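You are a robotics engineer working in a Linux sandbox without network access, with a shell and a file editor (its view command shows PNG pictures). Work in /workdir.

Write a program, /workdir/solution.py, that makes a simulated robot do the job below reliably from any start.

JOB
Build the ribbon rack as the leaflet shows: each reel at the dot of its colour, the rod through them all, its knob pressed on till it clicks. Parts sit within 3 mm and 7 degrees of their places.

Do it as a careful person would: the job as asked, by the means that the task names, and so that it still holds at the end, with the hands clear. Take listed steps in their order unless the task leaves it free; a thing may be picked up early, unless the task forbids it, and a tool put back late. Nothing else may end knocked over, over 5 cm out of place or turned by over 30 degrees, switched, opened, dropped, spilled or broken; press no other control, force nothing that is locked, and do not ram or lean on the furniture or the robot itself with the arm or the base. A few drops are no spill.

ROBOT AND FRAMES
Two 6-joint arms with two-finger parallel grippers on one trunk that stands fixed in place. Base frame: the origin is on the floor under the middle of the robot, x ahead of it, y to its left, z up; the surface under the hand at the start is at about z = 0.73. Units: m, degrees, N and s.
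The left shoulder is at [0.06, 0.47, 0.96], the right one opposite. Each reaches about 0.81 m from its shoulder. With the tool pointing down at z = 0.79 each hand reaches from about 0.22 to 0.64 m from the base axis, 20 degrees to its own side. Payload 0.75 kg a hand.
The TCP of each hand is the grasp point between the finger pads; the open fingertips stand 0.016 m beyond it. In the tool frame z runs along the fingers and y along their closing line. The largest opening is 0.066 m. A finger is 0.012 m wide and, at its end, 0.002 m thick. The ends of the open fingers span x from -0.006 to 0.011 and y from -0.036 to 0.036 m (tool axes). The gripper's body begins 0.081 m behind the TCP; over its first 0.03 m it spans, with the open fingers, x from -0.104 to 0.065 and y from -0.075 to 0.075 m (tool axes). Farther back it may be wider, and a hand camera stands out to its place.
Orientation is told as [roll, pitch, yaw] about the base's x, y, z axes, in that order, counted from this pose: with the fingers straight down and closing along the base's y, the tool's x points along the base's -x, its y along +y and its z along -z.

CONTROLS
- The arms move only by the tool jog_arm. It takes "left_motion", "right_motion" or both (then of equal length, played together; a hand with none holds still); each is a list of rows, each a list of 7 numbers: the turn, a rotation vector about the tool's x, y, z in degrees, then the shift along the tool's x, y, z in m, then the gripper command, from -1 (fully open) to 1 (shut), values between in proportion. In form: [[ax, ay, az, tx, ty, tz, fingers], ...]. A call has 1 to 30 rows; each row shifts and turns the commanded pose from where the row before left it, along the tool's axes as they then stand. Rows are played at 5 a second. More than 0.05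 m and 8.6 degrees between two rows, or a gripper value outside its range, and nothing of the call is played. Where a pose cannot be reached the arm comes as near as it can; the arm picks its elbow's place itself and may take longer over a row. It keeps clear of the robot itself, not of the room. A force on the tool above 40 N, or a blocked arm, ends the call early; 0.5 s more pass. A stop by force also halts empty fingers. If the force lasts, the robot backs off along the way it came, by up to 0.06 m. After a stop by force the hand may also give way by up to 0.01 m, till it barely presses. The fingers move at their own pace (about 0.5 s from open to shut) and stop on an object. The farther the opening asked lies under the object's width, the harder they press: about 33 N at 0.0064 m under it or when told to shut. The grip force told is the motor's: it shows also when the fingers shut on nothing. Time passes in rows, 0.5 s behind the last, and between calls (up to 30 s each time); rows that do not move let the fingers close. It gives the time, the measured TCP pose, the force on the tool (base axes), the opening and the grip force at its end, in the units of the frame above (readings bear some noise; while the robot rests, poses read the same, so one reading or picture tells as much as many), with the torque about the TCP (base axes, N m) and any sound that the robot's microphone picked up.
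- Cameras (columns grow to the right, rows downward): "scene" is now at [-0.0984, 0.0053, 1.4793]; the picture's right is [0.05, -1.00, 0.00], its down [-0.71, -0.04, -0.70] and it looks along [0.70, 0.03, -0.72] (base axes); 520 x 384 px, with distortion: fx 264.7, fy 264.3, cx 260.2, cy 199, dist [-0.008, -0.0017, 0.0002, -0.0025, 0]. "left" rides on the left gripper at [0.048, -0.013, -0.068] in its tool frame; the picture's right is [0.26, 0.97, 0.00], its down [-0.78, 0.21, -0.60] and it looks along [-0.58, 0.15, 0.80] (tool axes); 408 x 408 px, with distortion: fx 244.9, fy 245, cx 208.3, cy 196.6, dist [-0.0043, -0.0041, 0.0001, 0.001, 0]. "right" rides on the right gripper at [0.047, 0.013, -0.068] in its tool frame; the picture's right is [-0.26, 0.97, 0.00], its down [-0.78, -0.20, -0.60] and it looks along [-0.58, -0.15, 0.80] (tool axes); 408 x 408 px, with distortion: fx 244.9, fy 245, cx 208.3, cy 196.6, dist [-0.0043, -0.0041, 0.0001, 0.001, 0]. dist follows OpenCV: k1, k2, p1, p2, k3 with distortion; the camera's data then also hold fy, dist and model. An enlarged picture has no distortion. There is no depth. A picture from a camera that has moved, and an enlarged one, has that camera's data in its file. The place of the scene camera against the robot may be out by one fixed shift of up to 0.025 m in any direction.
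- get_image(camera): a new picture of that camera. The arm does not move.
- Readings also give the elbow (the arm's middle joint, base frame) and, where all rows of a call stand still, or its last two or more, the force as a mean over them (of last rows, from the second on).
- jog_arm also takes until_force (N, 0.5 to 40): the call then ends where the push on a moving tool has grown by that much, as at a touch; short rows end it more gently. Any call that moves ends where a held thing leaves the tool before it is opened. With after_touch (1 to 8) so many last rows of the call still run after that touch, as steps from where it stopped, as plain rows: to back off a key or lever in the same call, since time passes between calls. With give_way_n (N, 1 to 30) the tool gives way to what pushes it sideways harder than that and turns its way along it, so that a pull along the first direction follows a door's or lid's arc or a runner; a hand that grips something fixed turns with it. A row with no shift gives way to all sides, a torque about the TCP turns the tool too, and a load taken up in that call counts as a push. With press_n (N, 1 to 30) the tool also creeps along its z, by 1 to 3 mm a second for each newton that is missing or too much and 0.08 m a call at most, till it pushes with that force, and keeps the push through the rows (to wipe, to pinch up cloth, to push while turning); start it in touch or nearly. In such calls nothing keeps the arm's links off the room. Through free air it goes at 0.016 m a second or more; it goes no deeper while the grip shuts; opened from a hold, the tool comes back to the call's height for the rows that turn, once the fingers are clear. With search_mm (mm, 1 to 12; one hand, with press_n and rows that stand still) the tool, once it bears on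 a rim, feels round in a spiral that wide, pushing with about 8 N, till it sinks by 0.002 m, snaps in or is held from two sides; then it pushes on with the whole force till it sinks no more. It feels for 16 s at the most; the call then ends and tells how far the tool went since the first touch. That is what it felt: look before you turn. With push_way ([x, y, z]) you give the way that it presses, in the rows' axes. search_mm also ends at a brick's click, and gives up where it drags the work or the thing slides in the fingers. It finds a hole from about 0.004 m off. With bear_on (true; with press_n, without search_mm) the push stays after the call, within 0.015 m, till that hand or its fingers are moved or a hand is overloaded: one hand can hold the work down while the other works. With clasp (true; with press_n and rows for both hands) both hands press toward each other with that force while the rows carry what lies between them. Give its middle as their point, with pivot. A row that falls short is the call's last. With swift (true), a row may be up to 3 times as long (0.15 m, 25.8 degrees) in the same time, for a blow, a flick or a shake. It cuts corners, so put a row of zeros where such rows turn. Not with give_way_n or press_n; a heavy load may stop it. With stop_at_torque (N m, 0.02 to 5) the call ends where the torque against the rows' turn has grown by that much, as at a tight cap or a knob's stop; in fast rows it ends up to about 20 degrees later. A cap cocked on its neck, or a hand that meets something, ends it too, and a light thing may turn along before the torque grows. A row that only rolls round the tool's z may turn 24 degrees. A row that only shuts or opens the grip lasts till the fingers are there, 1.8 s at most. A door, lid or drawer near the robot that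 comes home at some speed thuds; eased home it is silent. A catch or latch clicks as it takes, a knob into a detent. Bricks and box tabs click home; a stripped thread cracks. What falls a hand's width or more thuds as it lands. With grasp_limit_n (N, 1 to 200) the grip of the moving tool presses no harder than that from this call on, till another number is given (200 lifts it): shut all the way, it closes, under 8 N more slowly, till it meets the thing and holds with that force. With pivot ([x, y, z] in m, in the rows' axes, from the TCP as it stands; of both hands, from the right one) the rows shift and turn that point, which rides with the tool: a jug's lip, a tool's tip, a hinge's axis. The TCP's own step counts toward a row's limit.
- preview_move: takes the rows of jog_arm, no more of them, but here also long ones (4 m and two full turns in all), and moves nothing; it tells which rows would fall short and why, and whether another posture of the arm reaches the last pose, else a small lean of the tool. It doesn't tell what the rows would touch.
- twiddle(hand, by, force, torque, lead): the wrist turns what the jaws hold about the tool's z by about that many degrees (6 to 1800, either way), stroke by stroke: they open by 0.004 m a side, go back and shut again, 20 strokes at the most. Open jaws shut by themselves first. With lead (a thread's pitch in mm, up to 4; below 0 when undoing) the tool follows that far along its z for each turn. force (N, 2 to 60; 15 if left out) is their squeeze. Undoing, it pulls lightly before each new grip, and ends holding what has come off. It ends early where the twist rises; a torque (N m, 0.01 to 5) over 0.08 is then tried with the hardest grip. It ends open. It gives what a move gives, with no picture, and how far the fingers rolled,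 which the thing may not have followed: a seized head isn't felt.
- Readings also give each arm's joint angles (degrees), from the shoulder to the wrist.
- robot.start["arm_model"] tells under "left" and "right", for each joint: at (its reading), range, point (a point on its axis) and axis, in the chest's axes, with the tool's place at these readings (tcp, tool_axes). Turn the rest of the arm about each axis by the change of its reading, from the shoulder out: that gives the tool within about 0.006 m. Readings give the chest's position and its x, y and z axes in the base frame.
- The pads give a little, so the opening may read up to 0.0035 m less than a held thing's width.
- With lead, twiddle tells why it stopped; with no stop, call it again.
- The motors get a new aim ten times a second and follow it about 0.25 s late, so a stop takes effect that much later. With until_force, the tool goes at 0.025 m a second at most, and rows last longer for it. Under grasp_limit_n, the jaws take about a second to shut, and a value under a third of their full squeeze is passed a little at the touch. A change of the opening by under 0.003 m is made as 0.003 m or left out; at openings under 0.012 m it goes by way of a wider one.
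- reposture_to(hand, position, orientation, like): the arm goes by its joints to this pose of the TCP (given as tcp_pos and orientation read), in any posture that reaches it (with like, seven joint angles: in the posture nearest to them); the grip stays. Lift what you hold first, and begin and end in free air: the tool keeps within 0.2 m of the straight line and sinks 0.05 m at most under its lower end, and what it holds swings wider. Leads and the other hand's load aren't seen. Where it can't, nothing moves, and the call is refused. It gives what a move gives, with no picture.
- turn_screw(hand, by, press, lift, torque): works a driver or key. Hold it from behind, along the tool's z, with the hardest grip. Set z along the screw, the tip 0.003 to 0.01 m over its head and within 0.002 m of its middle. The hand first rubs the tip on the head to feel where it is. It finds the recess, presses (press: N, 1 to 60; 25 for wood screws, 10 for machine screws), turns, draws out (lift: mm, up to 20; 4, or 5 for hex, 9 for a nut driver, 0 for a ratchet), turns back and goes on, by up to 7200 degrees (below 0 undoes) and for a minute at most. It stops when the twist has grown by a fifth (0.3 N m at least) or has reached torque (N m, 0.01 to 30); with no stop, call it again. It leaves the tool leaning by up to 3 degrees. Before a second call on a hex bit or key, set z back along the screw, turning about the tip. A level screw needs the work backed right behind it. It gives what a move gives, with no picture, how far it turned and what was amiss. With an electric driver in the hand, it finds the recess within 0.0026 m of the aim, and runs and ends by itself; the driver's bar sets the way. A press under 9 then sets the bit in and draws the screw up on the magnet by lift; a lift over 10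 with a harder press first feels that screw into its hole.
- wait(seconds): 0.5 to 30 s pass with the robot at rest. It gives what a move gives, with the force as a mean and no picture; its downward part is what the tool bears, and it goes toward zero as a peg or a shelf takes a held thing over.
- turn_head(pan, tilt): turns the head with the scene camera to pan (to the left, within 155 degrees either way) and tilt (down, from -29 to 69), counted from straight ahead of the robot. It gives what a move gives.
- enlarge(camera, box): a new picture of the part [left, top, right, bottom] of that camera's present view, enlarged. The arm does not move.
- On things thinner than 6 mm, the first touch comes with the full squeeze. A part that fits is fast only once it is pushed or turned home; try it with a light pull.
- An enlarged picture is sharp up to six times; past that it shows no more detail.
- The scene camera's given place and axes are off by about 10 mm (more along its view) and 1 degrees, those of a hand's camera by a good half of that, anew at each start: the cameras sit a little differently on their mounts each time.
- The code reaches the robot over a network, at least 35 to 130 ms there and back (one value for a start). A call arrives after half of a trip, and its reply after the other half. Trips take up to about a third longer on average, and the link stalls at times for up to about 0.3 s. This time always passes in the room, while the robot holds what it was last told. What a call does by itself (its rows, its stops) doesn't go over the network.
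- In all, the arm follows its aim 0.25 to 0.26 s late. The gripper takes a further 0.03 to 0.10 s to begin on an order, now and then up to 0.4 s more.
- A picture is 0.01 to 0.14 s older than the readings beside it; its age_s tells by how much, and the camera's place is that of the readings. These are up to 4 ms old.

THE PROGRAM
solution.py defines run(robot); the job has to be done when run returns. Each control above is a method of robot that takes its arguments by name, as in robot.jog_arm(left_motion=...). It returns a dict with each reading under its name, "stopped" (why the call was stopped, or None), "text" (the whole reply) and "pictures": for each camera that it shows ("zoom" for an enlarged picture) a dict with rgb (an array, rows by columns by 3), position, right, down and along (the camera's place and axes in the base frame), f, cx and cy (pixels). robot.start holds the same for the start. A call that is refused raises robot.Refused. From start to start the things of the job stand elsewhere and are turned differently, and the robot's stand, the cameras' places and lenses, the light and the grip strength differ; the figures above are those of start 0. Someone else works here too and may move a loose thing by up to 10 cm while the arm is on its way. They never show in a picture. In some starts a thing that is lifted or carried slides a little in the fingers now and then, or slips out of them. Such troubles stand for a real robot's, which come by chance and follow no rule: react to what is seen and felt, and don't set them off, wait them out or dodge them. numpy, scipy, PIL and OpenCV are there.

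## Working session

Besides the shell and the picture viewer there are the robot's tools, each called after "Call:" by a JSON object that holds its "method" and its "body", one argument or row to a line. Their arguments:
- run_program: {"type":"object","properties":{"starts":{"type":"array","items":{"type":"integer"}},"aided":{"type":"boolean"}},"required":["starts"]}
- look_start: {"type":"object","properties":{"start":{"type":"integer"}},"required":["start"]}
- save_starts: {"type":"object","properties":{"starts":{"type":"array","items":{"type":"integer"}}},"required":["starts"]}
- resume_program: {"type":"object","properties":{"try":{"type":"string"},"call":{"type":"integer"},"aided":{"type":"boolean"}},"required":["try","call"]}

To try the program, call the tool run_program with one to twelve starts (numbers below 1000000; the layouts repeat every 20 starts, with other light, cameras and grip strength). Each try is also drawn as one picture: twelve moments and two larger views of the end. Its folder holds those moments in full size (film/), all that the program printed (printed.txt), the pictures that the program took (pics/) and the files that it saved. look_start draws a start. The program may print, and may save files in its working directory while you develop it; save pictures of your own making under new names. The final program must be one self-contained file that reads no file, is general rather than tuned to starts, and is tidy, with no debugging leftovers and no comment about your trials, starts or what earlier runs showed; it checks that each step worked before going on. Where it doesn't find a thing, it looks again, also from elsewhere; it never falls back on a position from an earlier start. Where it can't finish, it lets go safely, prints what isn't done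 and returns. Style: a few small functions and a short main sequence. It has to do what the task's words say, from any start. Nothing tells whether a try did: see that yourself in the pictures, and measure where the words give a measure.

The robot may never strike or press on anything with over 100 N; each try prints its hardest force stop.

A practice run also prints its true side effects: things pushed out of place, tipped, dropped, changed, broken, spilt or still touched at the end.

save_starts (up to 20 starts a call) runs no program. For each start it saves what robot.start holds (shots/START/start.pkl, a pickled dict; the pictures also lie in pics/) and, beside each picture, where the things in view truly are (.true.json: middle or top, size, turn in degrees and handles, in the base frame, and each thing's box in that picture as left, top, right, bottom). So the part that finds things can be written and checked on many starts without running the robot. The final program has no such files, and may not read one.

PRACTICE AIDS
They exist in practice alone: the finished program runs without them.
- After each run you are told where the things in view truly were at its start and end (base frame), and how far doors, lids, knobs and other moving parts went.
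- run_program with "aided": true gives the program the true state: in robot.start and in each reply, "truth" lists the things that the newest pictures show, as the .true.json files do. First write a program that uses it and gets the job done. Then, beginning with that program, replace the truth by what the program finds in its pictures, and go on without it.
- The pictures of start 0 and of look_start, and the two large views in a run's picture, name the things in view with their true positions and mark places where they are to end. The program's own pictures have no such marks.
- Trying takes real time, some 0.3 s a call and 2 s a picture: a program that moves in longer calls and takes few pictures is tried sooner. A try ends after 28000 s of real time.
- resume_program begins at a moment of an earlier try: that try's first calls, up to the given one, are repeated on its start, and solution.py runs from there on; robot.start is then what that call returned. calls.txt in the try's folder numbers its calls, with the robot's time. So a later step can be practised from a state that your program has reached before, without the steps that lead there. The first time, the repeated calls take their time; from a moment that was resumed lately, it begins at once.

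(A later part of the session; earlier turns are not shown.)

```bash
cd /workdir; cat src/c_kit.py
```

```text
# ---------------------------------------------------------------- the kit

MAT_HEIGHT, MAT_THICKNESS = 739.0, 9.0
SLOT_PITCH, SLOT_FLOOR, BASE_TOP, AXLE = 34.0, 20.0, 32.0, 60.0
ROD_TIP, ROD_NECK, ROD_BUTT = 122.0, -104.0, -122.0
REEL_STANDS = [(x, y) for x in (-40.5, 84.5) for y in (230.3, 305.3, 380.3)]
COLOURS = [PAINT_NAMES.index(name) for name in ('red', 'pink', 'yellow', 'blue', 'purple', 'green')]


def plate_shape(paint):
    outline = [(-22, 0), (22, 0), (22, 48), (16, 54), (-16, 54), (-22, 48)]
    return [prism(outline, (-3, 3), paint), lathe([(-3.05, 4.9), (3.05, 4.9)], 'hole', at=(0, 0, 40), sides=20)]


def end_shape():
    pins = [lathe([(24, 2.5), (33, 2.5), (36, 1.2)], 'steel', 'z', (x, 0, 0), 12) for x in (-50, 50)]
    return plate_shape('brown') + [box((-58, 58), (-3, 3), (12.6, 24), 'brown')] + pins


def reel_shape():
    flanges = [lathe([(y * 12, 28), (y * 10.4, 28)], 'white') for y in (-1, 1)]
    rings = [lathe([(-12 - out, r), (12 + out, r)], paint)
             for out, r, paint in ((0.04, 21.9, 'dot'), (0.08, 14, 'white'), (0.12, 8, 'hole'))]
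    return flanges + [lathe([(-10.4, 26.7), (10.4, 26.7)], 'dot')] + rings


def rod_shape():
    return [lathe([(ROD_NECK, 3.7), (ROD_TIP - 6, 3.7), (ROD_TIP, 1.4)], 'steel', sides=16),
            lathe([(ROD_BUTT, 8.5), (ROD_BUTT + 3, 11), (ROD_NECK - 2, 11), (ROD_NECK, 9)], 'brown', sides=24)]


def knob_shape():
    return [lathe([(-11, 10), (-10, 11), (8, 11), (11, 8)], 'red', sides=24),
            lathe([(-11.05, 5.3), (0, 5.3)], 'hole', sides=16)]


def rail_shape():
    holes = [lathe([(-4.05, 3.5), (4.05, 3.5)], 'hole', 'z', (0, y, 0), 16) for y in (-102, 102)]
    return [box((-6, 6), (-114, 114), (-4, 4), 'brown')] + holes


def base_shape():
    """The base, with a row of dots on either side; the pictures tell which of the two rows is there."""
    solids = [box((-62, 62), (-125, 125), (2, BASE_TOP), 'wood')]
    solids += [box((-22.3, 22.3), slot_y(k) + np.array([-3.3, 3.3]), (31.9, 32.05), 'slot') for k in range(7)]
    for y in slot_y(np.arange(6) + 0.5):
        solids += [lathe([(31.9, 6.5), (32.05, 6.5)], 'dot', 'z', (x, y, 0), 20) for x in (-34, 34)]
        solids += [prism([(s * 9.5, 32), (s * 24, 32), (s * 24, 39.3), (s * 20.8, 39.3)], (y - 11, y + 11), 'wood')
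                   for s in (-1, 1)]
    return solids


def slot_y(k):
    return (k - 3) * SLOT_PITCH


def mat_body():
    """The mat with its grid; the origin is in the middle of its top."""
    layers = ((-0.8, 0), 'mat'), ((-9, -0.8), 'wood')
    mat = Body('mat', [box((-164.7, 164.7), (-439.7, 439.7), zs, paint, 3) for zs, paint in layers],
               local=pose((400, 0, MAT_HEIGHT)))
    grid = [(x, y, 0, *Y, *Z, *Z) for x in range(-150, 151, 50) for y in range(-424, 425, 3)]
    grid += [(x, y, 0, *X, *Z, *Z) for y in range(-425, 426, 50) for x in range(-149, 150, 3)]
    mat.edges = np.vstack([mat.edges, grid])
    return mat


def holders_shape():
    solids = [box((63.2, 127.2), (-411.8, -179.8), (0, 10), 'wood'),
              box((-101.8, -37.8), (-359.9, -229.9), (0, 10), 'wood')]
    solids += [box((-62, -38), (y - 7, y + 7), (0, 18), 'unknown') for y in (-76, 70)]
    solids += [box((x - 11, x + 11), (y - 6, y + 6), (0, 12), 'unknown') for x in (-97.7, -141.9) for y in (-60, 60)]
    solids += [box((x - 22, x + 22), (y - 12, y + 12), (0, 7), 'unknown') for x, y in REEL_STANDS]
    return solids + [box((-138, -110), (201, 221), (0, 5), 'unknown')]


def leaflet_shape():
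    """The leaning board; its print and the room behind it are unknown."""
    return [prism([(0, 6), (10, 0), (158, 257), (148, 263)], (-209, 209), 'white'),
            prism([(5.5, 16), (148, 264), (180, 0), (20, 0)], (-197, 197), 'unknown')]


FINGERS_DOWN = np.diag([-1.0, 1.0, -1.0, 1.0])
Grip = namedtuple('Grip', 'pose across opening cost')


def post(at, heading, tilt):
    """A hand's pose with the fingers tilted from straight down toward the heading."""
    return pose(at) @ turned(Z, heading) @ turned(Y, -tilt) @ FINGERS_DOWN


def grip(point, depth, heading, tilt, widths, cost, roll=np.eye(4)):
    """The fingertips `depth` beyond a point of a part; at heading 0 they close along the part's y."""
    return Grip(pose(point) @ roll @ post((0, 0, 0), heading, tilt) @ pose((-2.8, 0, depth - 16)), *widths, cost)


# For each kind of part: the grips to fit it with, and further ones to pick it up however it has fallen.
PLATE_GRIPS = [grip((0, 0, 30), 0, 0, t, (6, 20), ((t - 35) / 25) ** 2) for t in (0, 10, 20, 28, 35, 42, 50, 57)]
PLATE_SPARE = [grip((0, 0, 32), 0, 0, t, (6, 20), 1) for t in (-70, -45, -20, 70)]
PLATE_SPARE += [grip((0, 0, 27), 0, 0, t, (6, 20), 2) for t in (-135, -100, 100, 135, 180)]
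PLATE_SPARE += [grip((0, 0, z), 1.6 - 4.4 * abs(np.cos(np.radians(t))), 90, s * t, (44, 56), 1) for s in (-1, 1)
                for z, t in [*product((41, 33), (38, 45, 52, 60, 68, 78, 90)), *product((42,), (102, 114, 125, 135))]]
PLATE_SPARE += [grip((0, 0, 27), 1.6 - 4.4 * abs(np.sin(np.radians(t))), 0, t, (54, 66), 2, turned(X, s * 90))
                for s in (-1, 1) for t in (-35, 0, 35)]
CROSSBAR_GRIPS = [grip((x, 0, 18.3), 1.6 - 5.2 * abs(np.sin(np.radians(t))), 0, t, (11, 22), 2, turned(X, s * 90))
                  for x in (-35, 35) for s in (-1, 1) for t in (-40, -20, 0, 20, 40)]
REEL_GRIPS = [grip((0, 0, 0), 8, 90, t, (54, 66), ((t - 10) / 40) ** 2) for t in range(-40, 41, 8)]
REEL_SPARE = [grip((0, 0, 0), 4, 90, s * t, (54, 66), 1) for s in (-1, 1) for t in (48, 56, 64, 72, 80, 90)]
REEL_SPARE += [grip((0, 0, 20), 6, 0, 0, (24, 36), 1)]
ROD_GRIPS = [grip((0, -115, 0), 7, 90, t, (22, 32), ((t - 25) / 20) ** 2) for t in (5, 12, 18, 25, 32, 40)]
ROD_SPARE = [grip((0, y, 0), depth, 90, t, (7, 18), 2 - depth / 4)
             for y in (-85, -30, 30) for t in (-25, 0, 25) for depth in (2.5, 5)]
BACKING_GRIPS = [grip((0, -116, 0), 5, 90, t, (22, 32), ((t - 60) / 20) ** 2) for t in (30, 40, 50, 60)]
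KNOB_GRIPS = [grip((0, 1, 0), 3, -90, t, (22, 32), ((t - 45) / 20) ** 2) for t in (15, 25, 35, 40, 45, 55, 65)]
HEAD_PUSH, KNOB_PUSH = (grip((0, y, -16.6), 0, -90 * np.sign(y), 20, (0, 0), 0) for y in (ROD_BUTT - 4.7, 15.7))
KNOB_SPARE = [grip((0, 0, 0), 3, -90, t, (22, 32), 1) for t in (-90, -70, -55, -45, -30, -15, 0, 78, 90)]
RAIL_GRIPS = [grip((0, y, 0), 3 - t / 20, 90, t, (12, 18), (y / 90) ** 2 + (t / 40) ** 2 + lean / 5, turned(Y, lean))
              for y in (0, -40, -78, -105) for t in (0, 15, 25, 35, 42) for lean in (0, 8)]
RAIL_SPARE = [grip((0, y, 0), 3, 90, t, (8, 18), 1, turned(Y, 90)) for y in (0, -40, -78) for t in (-20, 0, 20)]
RAIL_SPARE += [grip((0, -105, 0), 0, 90, t, (across, 20), 3, turned(Y, roll + lean)) for t in (35, 52)
               for across, roll in ((12, 0), (8, 90)) for lean in (-12, 0, 12)]


class Place(Body):
    """Where a part may be set, on the mat or on the base, and what that adds to the cost of its way."""

    def __init__(self, parent, local, cost=0):
        super().__init__('place', (), parent, local)
        self.cost = cost


class Part(Body):
    """A piece of the kit, with the ways to hold it and the turns that leave it looking the same."""

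    def __init__(self, name, solids, mat, at, grips=(), spare=(), spins=1, reversible=True):
        super().__init__(name, solids, mat, pose(at))
        self.grips, self.spare, self.last_place = grips, spare, None
        self.corners = np.vstack([solid.corners for solid in solids])
        self.middle, self.size = (self.corners.min(0) + self.corners.max(0)) / 2, np.ptp(self.corners, axis=0).max()
        self.turns = np.array([turned(Y, 360 * k / spins) @ turned(Z, 180 * n)
                               for k in range(spins) for n in range(1 + reversible)])

    def miss(self, place):
        """How far the part is from a place, as shift and turn, taken in the nearest of its like poses."""
        misses = self.within(place) @ self.turns
        return twist(misses[np.trace(misses, axis1=1, axis2=2).argmax()])

    def sits(self, place, shift=4.0, turn=7.0):
        miss = np.abs(self.miss(place))
        return miss[:3].max() < shift and miss[3:].max() < turn

    def skin(self):
        """Points spread over the part's surface, each with its normal and its paint."""
        alone, rows = [Body(self.name, self.solids)], []
        for turn in (Rotation.create_group('I') * Rotation.from_rotvec((0.3, 0.2, 0))).as_rotvec(degrees=True):
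            frame = pose(self.middle, turn) @ pose(-3000 * Z)
            rays = unit(np.c_[RANDOM.uniform(-0.6, 0.6, (3000, 2)) * self.size, np.full(3000, 3000)])
            depth, paint, normal, _ = cast(alone, frame, rays)
            hit = paint > DOT
            rows.append(np.c_[carry(frame, rays[hit] * depth[hit, None]), normal[hit] @ frame[:3, :3].T, paint[hit]])
        return RANDOM.permutation(np.vstack(rows))[:4000].astype(np.float32)


class Kit:
    """Every thing of the job, first where the mat's holders would have it."""

    def __init__(self):
        self.mat = mat = mat_body()
        self.table = Body('table', [box((-185, 400), (-500, 460), (-40, -9), 'wood', 500)], mat)
        self.leaflet = Body('leaflet', leaflet_shape(), mat, pose((200, 0, -9)))
        self.holders = Body('holders', holders_shape(), mat)
        self.base = Part('base', base_shape(), mat, (70, 0, 0), reversible=False)
        self.ends = [Part('end', end_shape(), mat, (-69.8, y, 0), PLATE_GRIPS, PLATE_SPARE + CROSSBAR_GRIPS)
                     for y in (-249.9, -339.9)]
        self.dividers = [Part('divider', plate_shape('white'), mat, (95.2, y, 0), PLATE_GRIPS, PLATE_SPARE)
                         for y in -199.8 - 48 * np.arange(5)]
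        self.reels = [Part('reel', reel_shape(), mat, (x, y, 28), REEL_GRIPS, REEL_SPARE, 48) for x, y in REEL_STANDS]
        self.rod = Part('rod', rod_shape(), mat, (-50.4, -0.5, 16), ROD_GRIPS, ROD_SPARE, 36, False)
        self.knob = Part('knob', knob_shape(), mat, (-124, 211.4, 11), KNOB_GRIPS, KNOB_SPARE, 36, False)
        self.knob.clicked = False
        self.rails = [Part('rail', rail_shape(), mat, (x, 0, 11), RAIL_GRIPS, RAIL_SPARE, 2) for x in (-97.7, -141.9)]
        self.parts = self.ends + self.dividers + self.reels + [self.rod, self.knob] + self.rails
        self.things = [mat, self.holders, self.base] + self.parts

    def on_base(self, x, y, z, turn=0):
        return Place(self.base, turned(Z, turn) @ pose((x, y, z)))


def finger_shape(side):
    """One finger, with its tip's inner face at y = 0."""
    corners = [(x, y, 16) for x in (-2.1, 7.8) for y in (-0.1, 1.7)]
    corners += [(19, 5.8, -45.6), (19.9, 29.5, -46.1), (-23.3, 5.8, -42.6), (-23.3, 29.5, -42.6)]
    return [Solid(np.array(corners) * (1, side, 1), 'black', 1.0),
            lathe([(side * 7, 13), (side * 34, 13)], 'unknown', at=(17, 0, -49), sides=10),
            box((-25, 22), (side * 7, side * 40), (-81, -42), 'unknown')]


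def finger_pair(opening, hand=None):
    return [Body('finger', finger_shape(side), hand, pose(side * opening / 2 * Y)) for side in (-1, 1)]


def palm_shape():
    """The gripper's body, its bracket, the camera and the wrist, in the tool's frame."""
    return [box((-30, 35), (-75, 75), (-150, -81), 'unknown'), box((-106, -30), (-26, 26), (-150, -81), 'unknown'),
            box((35, 66), (-30, 30), (-105, -60), 'unknown'), box((-35, 35), (-35, 35), (-235, -150), 'unknown')]
```

```bash
cd /workdir; cat src/e_arm.py
```

```text
# ---------------------------------------------------------------- the arms

UPPER_ARM, FOREARM, WRIST = np.array([60.0, 0, 300]), 300.0, 200.0
EASY_SPAN, FULL_OPENING = 585.0, 66.0
JOINT_LOW, JOINT_HIGH = np.array([-170, -98, 28, -168, 16, -168]), np.array([170, 66, 168, 168, 120, 168])
DEAD_BAND = np.array([0.28, 0.7, 0.4, 0.1, 0.1, 0.15])
STIFFNESS = np.array([1.42, 8.0, 6.5, 0.8, 1.6, 0.8])


def links(side, q):
    """The frames of the six joints and of the tool; side is 1 for the left arm and -1 for the right."""
    frames = [pose((60, 470 * side, 960), (0, 0, -side * q[0]))]
    for at, axis, angle in (((0, 0, 0), Y, q[1]), (UPPER_ARM, Y, q[2]), (FOREARM * Z, -side * Z, q[3]),
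                            ((0, 0, 0), Y, q[4]), ((0, 0, 0), -side * Z, q[5]), (WRIST * Z, Z, 0)):
        frames.append(frames[-1] @ pose(at, axis * angle))
    return frames


def joints_for(side, T):
    """Joint angles for one or many tool poses."""
    wrist = T[..., :3, 3] - WRIST * T[..., :3, 2] - (60, 470 * side, 960)
    upper, span = np.linalg.norm(UPPER_ARM), np.linalg.norm(wrist, axis=-1)
    bend = np.arccos(np.clip((span ** 2 - upper ** 2 - FOREARM ** 2) / (2 * upper * FOREARM), -1, 1))
    lean = np.arctan2(np.hypot(wrist[..., 0], wrist[..., 1]), wrist[..., 2])
    lean -= np.arctan2(FOREARM * np.sin(bend), upper + FOREARM * np.cos(bend))
    offset, swing = np.arctan2(UPPER_ARM[0], UPPER_ARM[2]), np.arctan2(wrist[..., 1], wrist[..., 0])
    R = Rotation.from_euler('yz', np.stack([lean + bend, swing], -1).reshape(-1, 2)).inv().as_matrix()
    R = R.reshape(T.shape[:-2] + (3, 3)) @ T[..., :3, :3]
    roll, spin = np.arctan2(R[..., 1, 2], R[..., 0, 2]), np.arctan2(R[..., 2, 1], -R[..., 2, 0])
    pitch = np.arccos(np.clip(R[..., 2, 2], -1, 1))
    q = np.stack([-side * swing, lean - offset, bend + offset, -side * roll, pitch, -side * spin], -1)
    return np.degrees(q)


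def jacobian(side, q):
    """Shift and turn of the tool, in its own frame, for a degree of each joint."""
    frames = links(side, q)
    back = inverse(frames[-1])
    columns = []
    for frame, axis in zip(frames, (-side * Z, Y, Y, -side * Z, Y, -side * Z)):
        local = back @ frame
        way = local[:3, :3] @ axis
        columns.append(np.r_[np.radians(np.cross(local[:3, 3], way)), way])
    return np.array(columns).T


def read_pose(reply, name):
    T = np.eye(4)
    T[:3, :3] = Rotation.from_euler('xyz', reply[name + '_orientation'], degrees=True).as_matrix()
    T[:3, 3] = np.array(reply[name + '_tcp_pos']) * 1000
    return T @ FINGERS_DOWN


def went_wrong(reply):
    return bool(reply['stopped']) or 'out of reach' in reply['text']


def jog(aims, **manner):
    """Plays rows of joint angles on one arm or both, and notices when a hand loses what it holds."""
    first = next(iter(aims))
    try:
        reply = first.robot.jog_arm(**{arm.name + '_motion': arm.rows(rows) for arm, rows in aims.items()}, **manner)
    except first.robot.Refused as refusal:
        raise Stuck(f'a move was refused ({refusal})') from None
    for arm in first, first.mate:
        arm.take_reading(reply)
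        if arm in aims:
            arm.aim = arm.q.copy() if went_wrong(reply) else np.array(aims[arm][-1])
    for arm in first, first.mate:
        if arm.held and (arm.opening < 2.5 or f'{arm.name} hand): the held thing left' in str(reply['stopped'])):
            lost, arm.held = arm.held, None
            raise Missing(lost)
    return reply


class Arm:
    """One arm. `hand` is where the hand truly is, from the readings and what the pictures have taught."""

    def __init__(self, robot, name, side, reading):
        self.robot, self.name, self.side = robot, name, side
        self.hand = Body('hand', palm_shape())
        self.fingers = finger_pair(FULL_OPENING, self.hand)
        self.bodies = [self.hand] + self.fingers
        self.grasp, self.held, self.way, self.mate = Body('grasp', (), self.hand), None, None, None
        self.camera = Camera(robot, name, self.hand, read_pose(reading, name))
        self.limbs = [Body('limb', [box((-35, reach), (-35, 35), (-30, 330), 'unknown', 30)]) for reach in (95, 40)]
        self.errors = np.zeros(10)
        self.doubt = np.diag([1, 1, 1, 2, 2, 3, 20, 20, 3, 1.5]) ** 2
        self.rest, self.seen_at = np.zeros(6), np.eye(4)
        self.width, self.setbacks = FULL_OPENING, []
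        self.take_reading(reading)
        self.aim = self.q.copy()

    @property
    def stand(self):
        return pose(self.errors[6:9], self.errors[9] * Z)

    def joints(self, T):
        """The readings at which the hand would truly be at T."""
        return joints_for(self.side, inverse(self.stand) @ T) - self.errors[:6]

    def tool(self, q):
        return self.stand @ links(self.side, q + self.errors[:6])[-1]

    def strain(self, T):
        """Costs for many hand poses, which grow toward the joints' limits and near poses where the hand got stuck."""
        q = self.joints(T)
        room = np.minimum(q - JOINT_LOW, JOINT_HIGH - q)
        costs = np.where(room.min(-1) > 0, (3 * np.exp(-room / (10, 10, 14, 10, 12, 10))).sum(-1), np.inf)
        for near in (inverse(setback) @ T for setback in self.setbacks):
            costs += 4 * (np.linalg.norm(near[:, :3, 3], axis=1) < 95) * (np.trace(near, axis1=1, axis2=2) > 3.8)
        return costs

    def within_reach(self, T):
        """The pose, drawn toward the shoulder if the arm would be nearly stretched, and within the joints' limits."""
        wrist = backed(T, WRIST)[:3, 3] - carry(self.stand, (60, 470 * self.side, 960))
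        T = pose(unit(wrist) * min(0, EASY_SPAN - np.linalg.norm(wrist))) @ T
        return self.tool(np.clip(self.joints(T), JOINT_LOW, JOINT_HIGH))

    def take_reading(self, reply):
        self.q = joints_for(self.side, read_pose(reply, self.name))
        self.opening = reply[self.name + '_opening'] * 1000
        for finger, s in zip(self.fingers, (-1, 1)):
            finger.local = pose(s * self.opening / 2 * Y)
        self.reckon()

    def reckon(self):
        T = self.tool(self.q)
        distance, angle = apart(self.seen_at, T)
        rest = self.rest * np.exp(-(distance / 80) ** 2 - (angle / 25) ** 2)
        self.hand.local = T @ pose(rest[:3], rest[3:])
        for limb, frame in zip(self.limbs, links(self.side, self.q + self.errors[:6])[1:3]):
            limb.local = self.stand @ frame

    def error_terms(self):
        T = self.hand.local
        back = T[:3, :3].T
        stand = np.block([[back, (back @ np.radians(np.cross(Z, T[:3, 3])))[:, None]], [np.zeros((3, 3)), back[:, 2:]]])
        return np.c_[jacobian(self.side, self.q), stand]

    def spread(self):
        terms = self.error_terms()
        return np.sqrt(np.diag(terms @ self.doubt @ terms.T)) + (1.5, 1.5, 1.5, 0.5, 0.5, 0.5)

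    def learn(self, covariance):
        """Takes the hand's pose, just fitted to a picture, into the model of the readings' errors."""
        terms = self.error_terms()
        noise = 4 * covariance + np.diag([1, 1, 1, 0.08, 0.08, 0.08])
        gain = self.doubt @ terms.T @ np.linalg.inv(terms @ self.doubt @ terms.T + noise)
        self.errors += gain @ twist(inverse(self.tool(self.q)) @ self.hand.local)
        self.doubt -= gain @ terms @ self.doubt
        self.seen_at = self.tool(self.q)
        self.rest = twist(inverse(self.seen_at) @ self.hand.local)

    def rows(self, aims):
        poses = [links(self.side, q)[-1] for q in [self.aim, *aims]]
        steps = [twist(inverse(a) @ b) for a, b in zip(poses, poses[1:])]
        return [[*map(float, np.r_[s[3:], s[:3] / 1000]), 1 - 2 * float(self.width) / FULL_OPENING] for s in steps]

    def in_steps(self, aims):
        """The aims with more between them where a step is longer than a row may be."""
        out = [self.aim]
        for q in aims:
            before = out[-1]
            n = int(max(np.array(apart(links(self.side, before)[-1], links(self.side, q)[-1])) / (42, 7.5))) + 1
            out += [before + (q - before) * k / n for k in range(1, n + 1)]
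        return out[1:]

    def play(self, aims):
        """Commands these joint angles, one row each; returns the reply."""
        aims = self.in_steps(aims)
        for first in range(0, len(aims), 30):
            part = aims[first:first + 30]
            reply = jog({self: part})
            if went_wrong(reply):
                break
        return reply

    def lead(self, path):
        """The path with each joint commanded ahead by its dead band."""
        aims, lead = [], self.aim - self.q
        for before, q in zip([self.q, *path], path):
            lead = np.clip(np.clip(lead, -DEAD_BAND, DEAD_BAND) + 6 * (q - before), -DEAD_BAND, DEAD_BAND)
            aims.append(q + lead)
        return np.array(aims)

    def follow(self, path):
        """Moves through these joint angles in free air, and learns from where the joints come to rest."""
        start, aims = self.q, self.lead(path)
        reply = self.play(aims)
        if not went_wrong(reply):
            self.aim = self.aim - np.clip(path[-1] - self.q, -0.5, 0.5) * (np.abs(self.q - start) > 0.15) * 0.6
            self.aim = self.q + np.clip(self.aim - self.q, -3, 3)
        return reply

    def bend(self, force, point):
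        """How far the joints must be commanded on to push with this force at this point."""
        back = inverse(self.hand.local)
        push, lever = back[:3, :3] @ force, carry(back, point)
        J = jacobian(self.side, self.q)
        return (np.degrees(push @ J[:3]) + np.cross(lever, push) @ J[3:]) / 1000 / STIFFNESS

    def press(self, stations, point):
        """Goes through (pose, force, rows) stations, pushing at `point` with each station's force."""
        path, bends, here, bend = [], [], self.hand.local, np.zeros(6)
        for T, force, n in stations:
            after = self.bend(force, point)
            path += [between(here, T, k / n) for k in range(1, n + 1)]
            bends += [bend + (after - bend) * k / n for k in range(1, n + 1)]
            here, bend = T, after
        return self.play(self.lead(self.joints(np.array(path)) + self.q - self.joints(self.hand.local)) + bends)

    def settle(self, T, near=0.8, tries=6):
        """Steps to T till the readings agree with it; returns the distance left."""
        for _ in range(tries):
            if max(apart(self.hand.local, T)) < near:
                break
            self.glide(T, 6)
        return apart(self.hand.local, T)[0]

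    def line(self, T, step):
        """Joint angles along the straight way to T, about `step` apart."""
        here = self.hand.local
        distance, angle = apart(here, T)
        n = int(max(distance / step, angle / min(5, step / 2))) + 2
        return self.joints(np.array([between(here, T, k / n) for k in range(1, n + 1)])) + self.q - self.joints(here)

    def glide(self, T, step=10):
        return self.follow(self.line(T, step))

    def arc(self, start, end):
        """Joint angles along the joints' own way between two postures, easing in and out."""
        distance, angle = apart(self.tool(start), self.tool(end))
        n = int(max(distance / 22, angle / 5, np.abs(end - start).max() / 6)) + 2
        return start + np.outer(0.5 - 0.5 * np.cos(np.arange(1, n + 1) * np.pi / n), end - start)

    def set_fingers(self, width):
        self.width = width
        return self.play([self.aim] * 2)
```

```bash
cd /workdir; cat src/h_moves.py
```

```text
# ---------------------------------------------------------------- moving the hands

def travel(bench, arm, T):
    """Moves the hand to T, or as near as it reaches."""
    T = arm.within_reach(T)
    for _ in range(3):
        if max(apart(arm.hand.local, T)) > 14:
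            arm.follow(clear_path(bench, arm, T))
    if max(apart(arm.hand.local, T)) > 25:
        raise Stuck(f'the {arm.name} hand is held up')


def travel_both(bench, targets):
    """Moves each hand to its target; the one that withdraws farther to its own side goes first."""
    for arm in sorted(targets, key=lambda arm: (arm.hand.local - targets[arm])[1, 3] * arm.side):
        travel(bench, arm, targets[arm])


def beside(bench, arm, y):
    """A post for the idle hand on its own side, with its camera on the place y along the base."""
    return bench.kit.base.world @ post((-10, y + arm.side * 215, 135), -arm.side * 90, 20)


def lift(arm, height):
    arm.glide(raised(arm.hand.local, 16), 4)
    arm.glide(arm.within_reach(raised(arm.hand.local, height - 16)), 10)


def rise(bench):
    """Takes both hands straight up till they are above everything on the mat."""
    for arm in bench.arms:
        arm.width = 0 if arm.held else max(arm.width, 20)
        if arm.hand.local[2, 3] < MAT_HEIGHT + 110:
            lift(arm, MAT_HEIGHT + 130 - arm.hand.local[2, 3])
        arm.width = 0 if arm.held else FULL_OPENING


def step_aside(bench, x=-40, y=300):
    mat = bench.kit.mat.world
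    travel_both(bench, {arm: mat @ post((x, arm.side * y, 170), -arm.side * 40, 20) for arm in bench.arms})


def hand_on(part, way, short=0):
    """The hand's pose at its grip on the part, or this far short of it."""
    return backed(part.world @ way.turn @ way.grip.pose, short)


def approach(bench, part, way):
    """Brings the hand over the part, while the other hand, if empty, goes to watch the place it is meant for."""
    arm, idle, base = way.arm, way.arm.mate, bench.kit.base
    arm.width = min(way.grip.opening + 20, FULL_OPENING)
    targets = {arm: raised(hand_on(part, way, 35), 30)}
    if not idle.held:
        ys = [(inverse(base.world) @ T)[1, 3] for T in (targets[arm], way.place.world)]
        idle.width, targets[idle] = FULL_OPENING, beside(bench, idle, max(ys, key=lambda y: y * idle.side))
    travel_both(bench, targets)
    if not idle.held:
        bench.check(idle, {base: SLIDING})
    bench.check(arm, {part: RESTING, base: SLIDING})


def straddle(bench, part, way):
    """Leads the open fingers down on both sides of the part; draws back and returns False if they don't get there."""
    arm, others = way.arm, bench.surroundings()
    widths = min(way.grip.opening + 10, FULL_OPENING), way.grip.opening
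    arm.width = max(widths, key=lambda width: round(hand_bulks(width)[0].gap(hand_on(part, way), others, 4)))
    for _ in range(3):
        arm.glide(hand_on(part, way, 28), 10)
        bench.check(arm, {part: RESTING, bench.kit.base: SLIDING})
        arm.settle(hand_on(part, way, 26), 1.5)
        arm.glide(hand_on(part, way, 12), 6)
        arm.settle(hand_on(part, way, 11), 2.2, 2)
        arm.glide(hand_on(part, way), 6)
        if arm.settle(hand_on(part, way), 1.2, 3) < 3.5:
            return True
    arm.setbacks.append(hand_on(part, way))
    arm.glide(hand_on(part, way, 32), 6)
    return False


def grasp(bench, part, way):
    """Closes the hand on the part; raises Missing unless something of its width is between the fingers."""
    approach(bench, part, way)
    if not straddle(bench, part, way):
        raise Missing(part)
    way.arm.set_fingers(0)
    way.arm.way = way
    if abs(way.arm.opening - way.grip.across) > 3.5:
        let_go(way.arm)
        raise Missing(part)


def take(bench, part, way):
    grasp(bench, part, way)
    bench.look(way.arm, {part: RESTING, bench.kit.base: SLIDING})
    way.arm.held, way.arm.grasp.local = part, np.eye(4)
    part.last_place = Place(part.parent, part.local)
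    part.ride_on(way.arm.grasp)


def let_go(arm):
    arm.held = None
    arm.set_fingers(arm.way.grip.opening)
    arm.glide(backed(arm.hand.local, 32), 6)


@contextmanager
def holding(bench, thing, way):
    """Holds a thing that stays on what it rests on."""
    grasp(bench, thing, way)
    try:
        yield
    finally:
        let_go(way.arm)


# ---------------------------------------------------------------- fitting the parts

class Delivery:
    """A held part on its way to a place, which it enters from a vantage along that vantage's longest axis."""

    def __init__(self, bench, arm, place):
        self.bench, self.arm, self.place, self.part, self.base = bench, arm, place, arm.held, bench.kit.base
        self.lower, self.vantage = LOWERING[self.part.name if place.parent is self.base else 'mat']
        self.axis = np.abs(self.vantage) == np.abs(self.vantage).max()
        self.axes = place.local[:3, :3] if place.parent is self.base else np.eye(3)
        poses = place.world @ self.part.turns @ arm.hand.within(self.part)
        cost, k = stance(arm, poses, arm.way.grip.opening, bench.surroundings(self.part))
        if cost == np.inf:
            k = np.argmin([sum(apart(T, arm.way.landing)) for T in poses])
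        self.part.local = self.part.local @ inverse(self.part.turns[k])

    def hand(self, at=(0, 0, 0), offset=np.eye(4)):
        """The hand's pose that holds the part this far from its place."""
        part = self.place.parent.world @ pose(self.axes @ at) @ self.place.local @ offset
        return part @ self.arm.hand.within(self.part)

    def miss(self, point=(0, 0, 0)):
        """How far a point of the part is from its place."""
        return carry(self.part.within(self.place.parent) - self.place.local, point) @ self.axes

    def look(self, point=(0, 0, 20), *overhead):
        """Looks with the hand, with the other hand at a point of the part, and with the head at any further ones."""
        sights = [(self.arm.mate.camera, point)] + [(self.bench.head, at) for at in overhead]
        closely = [(camera, carry(self.part.world, at), 140) for camera, at in sights]
        return self.bench.check(self.arm, {self.arm.grasp: IN_HAND, self.base: SLIDING}, closely)

    def set_down(self, depth):
        """Lowers the part onto its seat, and a little more if the joints have stuck short of it."""
        self.arm.glide(self.hand((0, 0, -depth)), 3)
        if self.miss()[2] > 1:
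            self.arm.glide(self.hand((0, 0, -depth - 1)), 3)

    def seated(self, within):
        self.look()
        return self.part.sits(self.place, within, 6)

    def force(self, *along_place):
        return self.place.world[:3, :3] @ along_place

    def back_off(self):
        self.arm.glide(self.hand(self.axis * self.vantage), 5)

    def attempt(self):
        """Tries once to bring the part into its place; draws it back if that fails."""
        travel(self.bench, self.arm, self.hand(self.vantage))
        done = False
        try:
            self.look(*[(0, 0, 20)] * 2)
            done = self.lower(self)
        finally:
            if not done:
                self.back_off()
        return done


def lower_on_mat(job):
    job.arm.glide(job.hand((0, 0, 14)), 8)
    job.look()
    job.arm.settle(job.hand((0, 0, 7)), 1.0, 3)
    job.set_down(2)
    job.look()
    return job.part.sits(job.place, 5, 5)


def lower_plate(job):
    """Dips one lower corner into the slot, draws it to the slot's corner and stands the plate up."""
    arm, s = job.arm, job.arm.side

    def at(x, y, z, lean, tip):
        corner = turned(X, -s * lean) @ turned(Y, -tip) @ pose((22, -3 * s, 0))
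        return job.hand((x - 22.3, s * (3.3 - y), BASE_TOP - SLOT_FLOOR + z), corner)

    arm.glide(at(3, 1.5, 10, 7, 7), 8)
    job.look()
    arm.settle(at(3, 1.5, 2.5, 7, 7))
    stations = [((3, 1.5, -1, 7, 7), (0, 0, -2.2), 3), ((2, -0.5, -2.5, 7, 7), (0, 2.2, -2.2), 4),
                ((0, 0, -5, 3, 6), (-3, 1.5, -3), 4), ((0, 0, -6, 0, 0), (-3, 1.5, -4.5), 5),
                ((0.3, 0.3, -12, 0, 0), (0, 0, -6), 5), ((0.3, 0.3, -12, 0, 0), (0, 0, -3), 2)]
    arm.press([(at(*p), job.force(f[0], s * f[1], f[2]), n) for p, f, n in stations], job.part.world[:3, 3])
    return job.seated(2.2)


def lower_reel(job):
    """Feeds the reel down between two plates into its cradle, where it centres itself."""
    arm = job.arm
    arm.glide(job.hand((0, 0, 50)), 8)
    job.look((0, 0, 0))
    for _ in range(3):
        arm.settle(job.hand((0, 0, 45)), 0.7)
        arm.glide(job.hand((0, 0, 34)), 4)
        if job.miss()[2] > 38 and abs(job.miss()[1]) < 1.5:
            arm.glide(job.hand((0, 0, 34)), 4)
        if job.miss()[2] < 38:
            arm.glide(job.hand((0, 0, 12)), 5)
            job.look((0, 0, 0))
            job.set_down(0.5)
            break
    return job.seated(3.5)


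def lower_rail(job):
    """Lowers the rail onto its pins, and rubs it about on their tips if they miss the holes."""
    arm, (near, far) = job.arm, np.outer((102, -102), job.arm.side * Y)
    arm.glide(job.hand((0, 0, 22)), 8)
    job.look(far, near, far)
    arm.settle(job.hand((0, 0, 15)), 0.7)
    job.look(far, near, far)
    arm.settle(job.hand((0, 0, 14)), 0.7, 3)
    arm.glide(job.hand((0, 0, 5)), 3)
    for stroke in ((0, 4), (0, -4)), ((2.5, -3), (2.5, 3)), ((-2.5, 3), (-2.5, -3)):
        if job.miss()[2] > 7.5:
            stations = [job.hand((x, y, 7)) for x, y in stroke] + [job.hand((0, 0, 5))]
            arm.press([(T, job.force(0, 0, -1), 3) for T in stations], job.part.world[:3, 3])
    if job.miss()[2] < 8.5:
        job.set_down(1)
    job.look(far, near, far)
    return (np.abs([job.miss(near), job.miss(far)]) < (4.5, 4.5, 8)).all()


def line_up_rod(job, y):
    """Steps the rod about, short of the rack, till the pictures show its tip in line with the holes."""
    def in_line():
        return np.linalg.norm((job.miss(ROD_TIP * Y) - (0, y, 1)) / (1, 2.5, 1)) < 1.3

    job.arm.glide(job.hand((0, y - 6, 1)), 5)
    for _ in range(8):
        job.look(90 * Y, 90 * Y)
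        if in_line():
            return True
        for _ in range(6):
            if not in_line():
                job.arm.glide(job.hand((0, y, 1)), 6)
    return False


def thread_rod(job):
    """Leads the tip through one plate after the other in short steps, and gives up as soon as it is held back."""
    bench, watcher, s, touch = job.bench, job.arm.mate, job.arm.side, slot_y(0) - 2 - ROD_TIP
    travel(bench, watcher, job.base.world @ post((15, 10 * s, 170), 90 * s, 5))
    bench.look(watcher)
    if not line_up_rod(job, touch - 4):
        return False
    for k, y in enumerate(np.linspace(touch + 9, 1, 19)):
        if k == 4:
            travel(bench, watcher, beside(bench, watcher, 30 * s))
            bench.look(watcher)
        job.arm.glide(job.hand((0, y, 1)), 3)
        if k % 3 == 0:
            job.look(*[(90 - 8 * k) * Y] * 2)
        if job.miss()[1] < y - (4.5 if k else 3):
            return False
    return True


def squeeze(arm, force, point):
    """Pushes briefly with this force, against the other hand; returns whether something was heard to snap home."""
    rests = {a: a.aim for a in (arm, arm.mate)}
    bends = {arm: arm.bend(force, point), arm.mate: arm.mate.bend(-force, point)}
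    replies = [jog({a: rests[a] + np.outer((0.25, 0.5, 0.75, 1, 1), bends[a]) for a in rests}, swift=True),
               jog({a: np.linspace(a.aim, rests[a], 6)[1:] for a in rests})]
    return any(sound in str(reply.get('heard')) for reply in replies for sound in ('snap', 'click'))


def slip_on_knob(job):
    """Slips the knob over the rod's tip as far as it goes lightly, while the other hand holds the rod's head."""
    arm, backer, knob, rod, mouth = job.arm, job.arm.mate, job.part, job.bench.kit.rod, (0, -10, 0)

    def along(body):
        return body.within(rod)[1, 3]

    with holding(job.bench, rod, on_the_spot(job.bench, rod, BACKING_GRIPS)):
        pinched = along(backer.hand)
        backer.press([(backer.hand.local, job.force(0, 4, 0), 5)], backer.hand.local[:3, 3])
        backer.glide(backer.hand.local)
        home = along(backer.hand)
        if home > pinched + 5.5:
            return False
        arm.glide(job.hand((0, 24, 0)), 8)
        job.look(mouth, mouth)
        arm.settle(job.hand((0, 19, 0.7)), 1.0, 12)
        arm.glide(job.hand((-2 * arm.side, 1, 1.5)), 2)
        job.look(mouth, mouth)
        if along(knob) + home - along(backer.hand) > ROD_TIP + 4:
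            arm.glide(job.hand((0, 24, 0)), 4)
            return False
        knob.clicked = squeeze(arm, job.force(0, -14, 0), knob.world[:3, 3])
    return True


def press_home(bench):
    """Presses the rod's head and the knob together with the flanks of the shut fingers, ever harder till it clicks."""
    base, rod, knob = bench.kit.base, bench.kit.rod, bench.kit.knob
    ways = {rod: on_the_spot(bench, rod, [HEAD_PUSH]), knob: on_the_spot(bench, knob, [KNOB_PUSH])}

    def off(part, gap):
        return pose(rod.world[:3, 1] * (gap if part is knob else -gap)) @ hand_on(part, ways[part])

    travel_both(bench, {way.arm: off(part, 25) for part, way in ways.items()})
    for push in 20, 27, 33, 38, 43, 48:
        for part, way in ways.items():
            bench.check(way.arm, {base: SLIDING, knob: RESTING}, [(bench.head, knob.world[:3, 3], 140)])
            way.arm.set_fingers(0)
            way.arm.settle(off(part, 5))
            way.arm.glide(off(part, -1), 2)
        knob.clicked = squeeze(ways[knob].arm, -push * rod.world[:3, 1], knob.world[:3, 3])
        for part, way in ways.items():
            way.arm.glide(off(part, 25), 6)
            way.arm.set_fingers(40)
        if knob.clicked:
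            return
    raise Stuck('the knob would not click')


LOWERING = {'end': (lower_plate, (0, 0, 70)), 'divider': (lower_plate, (0, 0, 70)), 'reel': (lower_reel, (0, 0, 68)),
            'rail': (lower_rail, (0, 0, 55)), 'rod': (thread_rod, (0, -262, 15)), 'knob': (slip_on_knob, (0, 40, 20)),
            'mat': (lower_on_mat, (0, 0, 45))}


def put(bench, arm, place):
    """Carries the held part to the place, lets go of it once it sits there and sees that it stays."""
    job = Delivery(bench, arm, place)
    if np.abs(job.miss()[~job.axis]).max() < 4 and job.part.sits(place, np.inf, 10):
        job.back_off()
    else:
        lift(arm, 45)
    if not any(job.attempt() for _ in range(4)):
        raise Stuck(f'the {job.part.name} would not go into its place')
    job.part.ride_on(place.parent)
    let_go(arm)
    bench.check(arm, {job.part: RESTING, job.base: SLIDING}, [(arm.mate.camera, job.part.world[:3, 3], 140)])


def set_aside(bench, arm):
    """Puts the held part down on the free place of the mat that the hand reaches best, or else where it was."""
    part, others = arm.held, bench.surroundings(arm.held)
    places = clearings(bench, part)
    costs = [stance(arm, place.world @ part.turns @ arm.hand.within(part), arm.way.grip.opening, others)[0]
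             + place.cost + apart(place.world, part.world)[0] / 200 for place in places]
    place = places[np.argmin(costs)] if min(costs, default=np.inf) < np.inf else part.last_place
    y = place.within(bench.kit.base)[1, 3]
    travel(bench, arm.mate, beside(bench, arm.mate, max(0, y, key=lambda y: y * arm.mate.side)))
    put(bench, arm, place)


def leave(bench, arm):
    """Lowers the held part straight onto whatever is under it and lets go."""
    load, others, T = Bulk(arm.bodies + [arm.held], arm.hand.local), bench.surroundings(arm.held), arm.hand.local
    while load.gap(T, others) > 1 and T[2, 3] > MAT_HEIGHT:
        T = raised(T, -2)
    arm.glide(T, 4)
    let_go(arm)


def draw_base(bench):
    """Draws the base by one of its wedges to where both hands reach all of it well."""
    base = bench.kit.base
    for leeway in (1.3, 1, 1, 1):
        x, y, _, _, _, yaw = twist(base.local)
        if (np.abs([x - 56, y, yaw]) < leeway * np.array([14, 25, 6])).all():
            return
        goal = Place(bench.kit.mat, pose((54, np.clip(y, -12, 12), 0)))
        dx, dy, _, _, _, turn = twist(goal.within(base))
        drag = 6 * unit(np.array([dx, dy, np.radians(turn) * 75])) * (1, 1, 75)
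        grips = [grip((-19, y, 36.5), 0, 0, t, (22, 32), abs(drag[2] + 19 * drag[1] + y * drag[0]) / 60)
                 for y in slot_y(np.arange(6) + 0.5) for t in (20, 30, 40, 48)]
        way = first_leg(bench, base, goal, (), grips)
        if way.cost == np.inf:
            return
        with holding(bench, base, way):
            force = base.world[:3, :3] @ np.r_[drag[:2], 0]
            start, end = way.arm.hand.local, goal.world @ way.arm.hand.within(base)
            way.arm.press([(start, force, 3), (end, force, 18), (end, 0 * force, 3)], start[:3, 3])
            base.local = goal.local
        locate_base(bench)


# ---------------------------------------------------------------- finding what has gone astray

def locate_base(bench):
    for x, y in ((-40, 300), (-100, 380), (30, 400)):
        step_aside(bench, x, y)
        if bench.find_base():
            return
    raise Stuck('the base was not found')


def locate_part(bench, part):
    """Looks for a part with all three cameras, from one side after the other, till they agree on its pose."""
    part.ride_on(bench.kit.mat)
    skin, sightings, poses = part.skin(), [], part.world[None]
    point = np.r_[carry(part.world, part.middle)[:2], MAT_HEIGHT + 20]
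    rounds = (0, (170, 170), 0.6), (20, (70, 230), 0.55), (-20, (230, 70), 0.5), (0, (170, 170), 0.3)
    cameras = bench.head, bench.left.camera, bench.right.camera
    for swing, distances, enough in rounds:
        spot = np.clip(point, (270, -400, 0), (560, 400, MAT_HEIGHT + 60))
        headings = [np.degrees(np.arctan2(spot[1] - 470 * arm.side, spot[0] - 60)) + swing for arm in bench.arms]
        travel_both(bench, {arm: pose(spot, heading * Z) @ post((-distance, 0, 140), 0, 10)
                            for arm, heading, distance in zip(bench.arms, headings, distances)})
        bench.look(bench.right)
        for width in (1000, part.size + 90):
            bench.look(bench.left, {}, [(camera, point, width) for camera in cameras])
            sightings = sightings[-9:] + [Sighting(view, bench.bodies) for view in bench.views[1:]]
            poses = likely_poses(part, skin, sightings, poses)
            point = carry(poses[0], part.middle)
        if best_fit(bench, part, skin, sightings, poses) > enough:
            if (np.abs(carry(part.within(bench.kit.base), part.middle)[:2]) < (62, 125)).all():
                part.ride_on(bench.kit.base)
            return
    raise Stuck(f'the {part.name} was not found')


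def recover(bench):
    """Finds all that is lost. A part that is still held is put down and then sought anew."""
    if bench.lost:
        rise(bench)
    if bench.kit.base in bench.lost:
        bench.lost.remove(bench.kit.base)
        locate_base(bench)
    for part in list(bench.lost):
        locate_part(bench, part)
        bench.lost.remove(part)
    for arm in bench.arms:
        if part := arm.held:
            set_aside(bench, arm)
            raise Missing(part)
```

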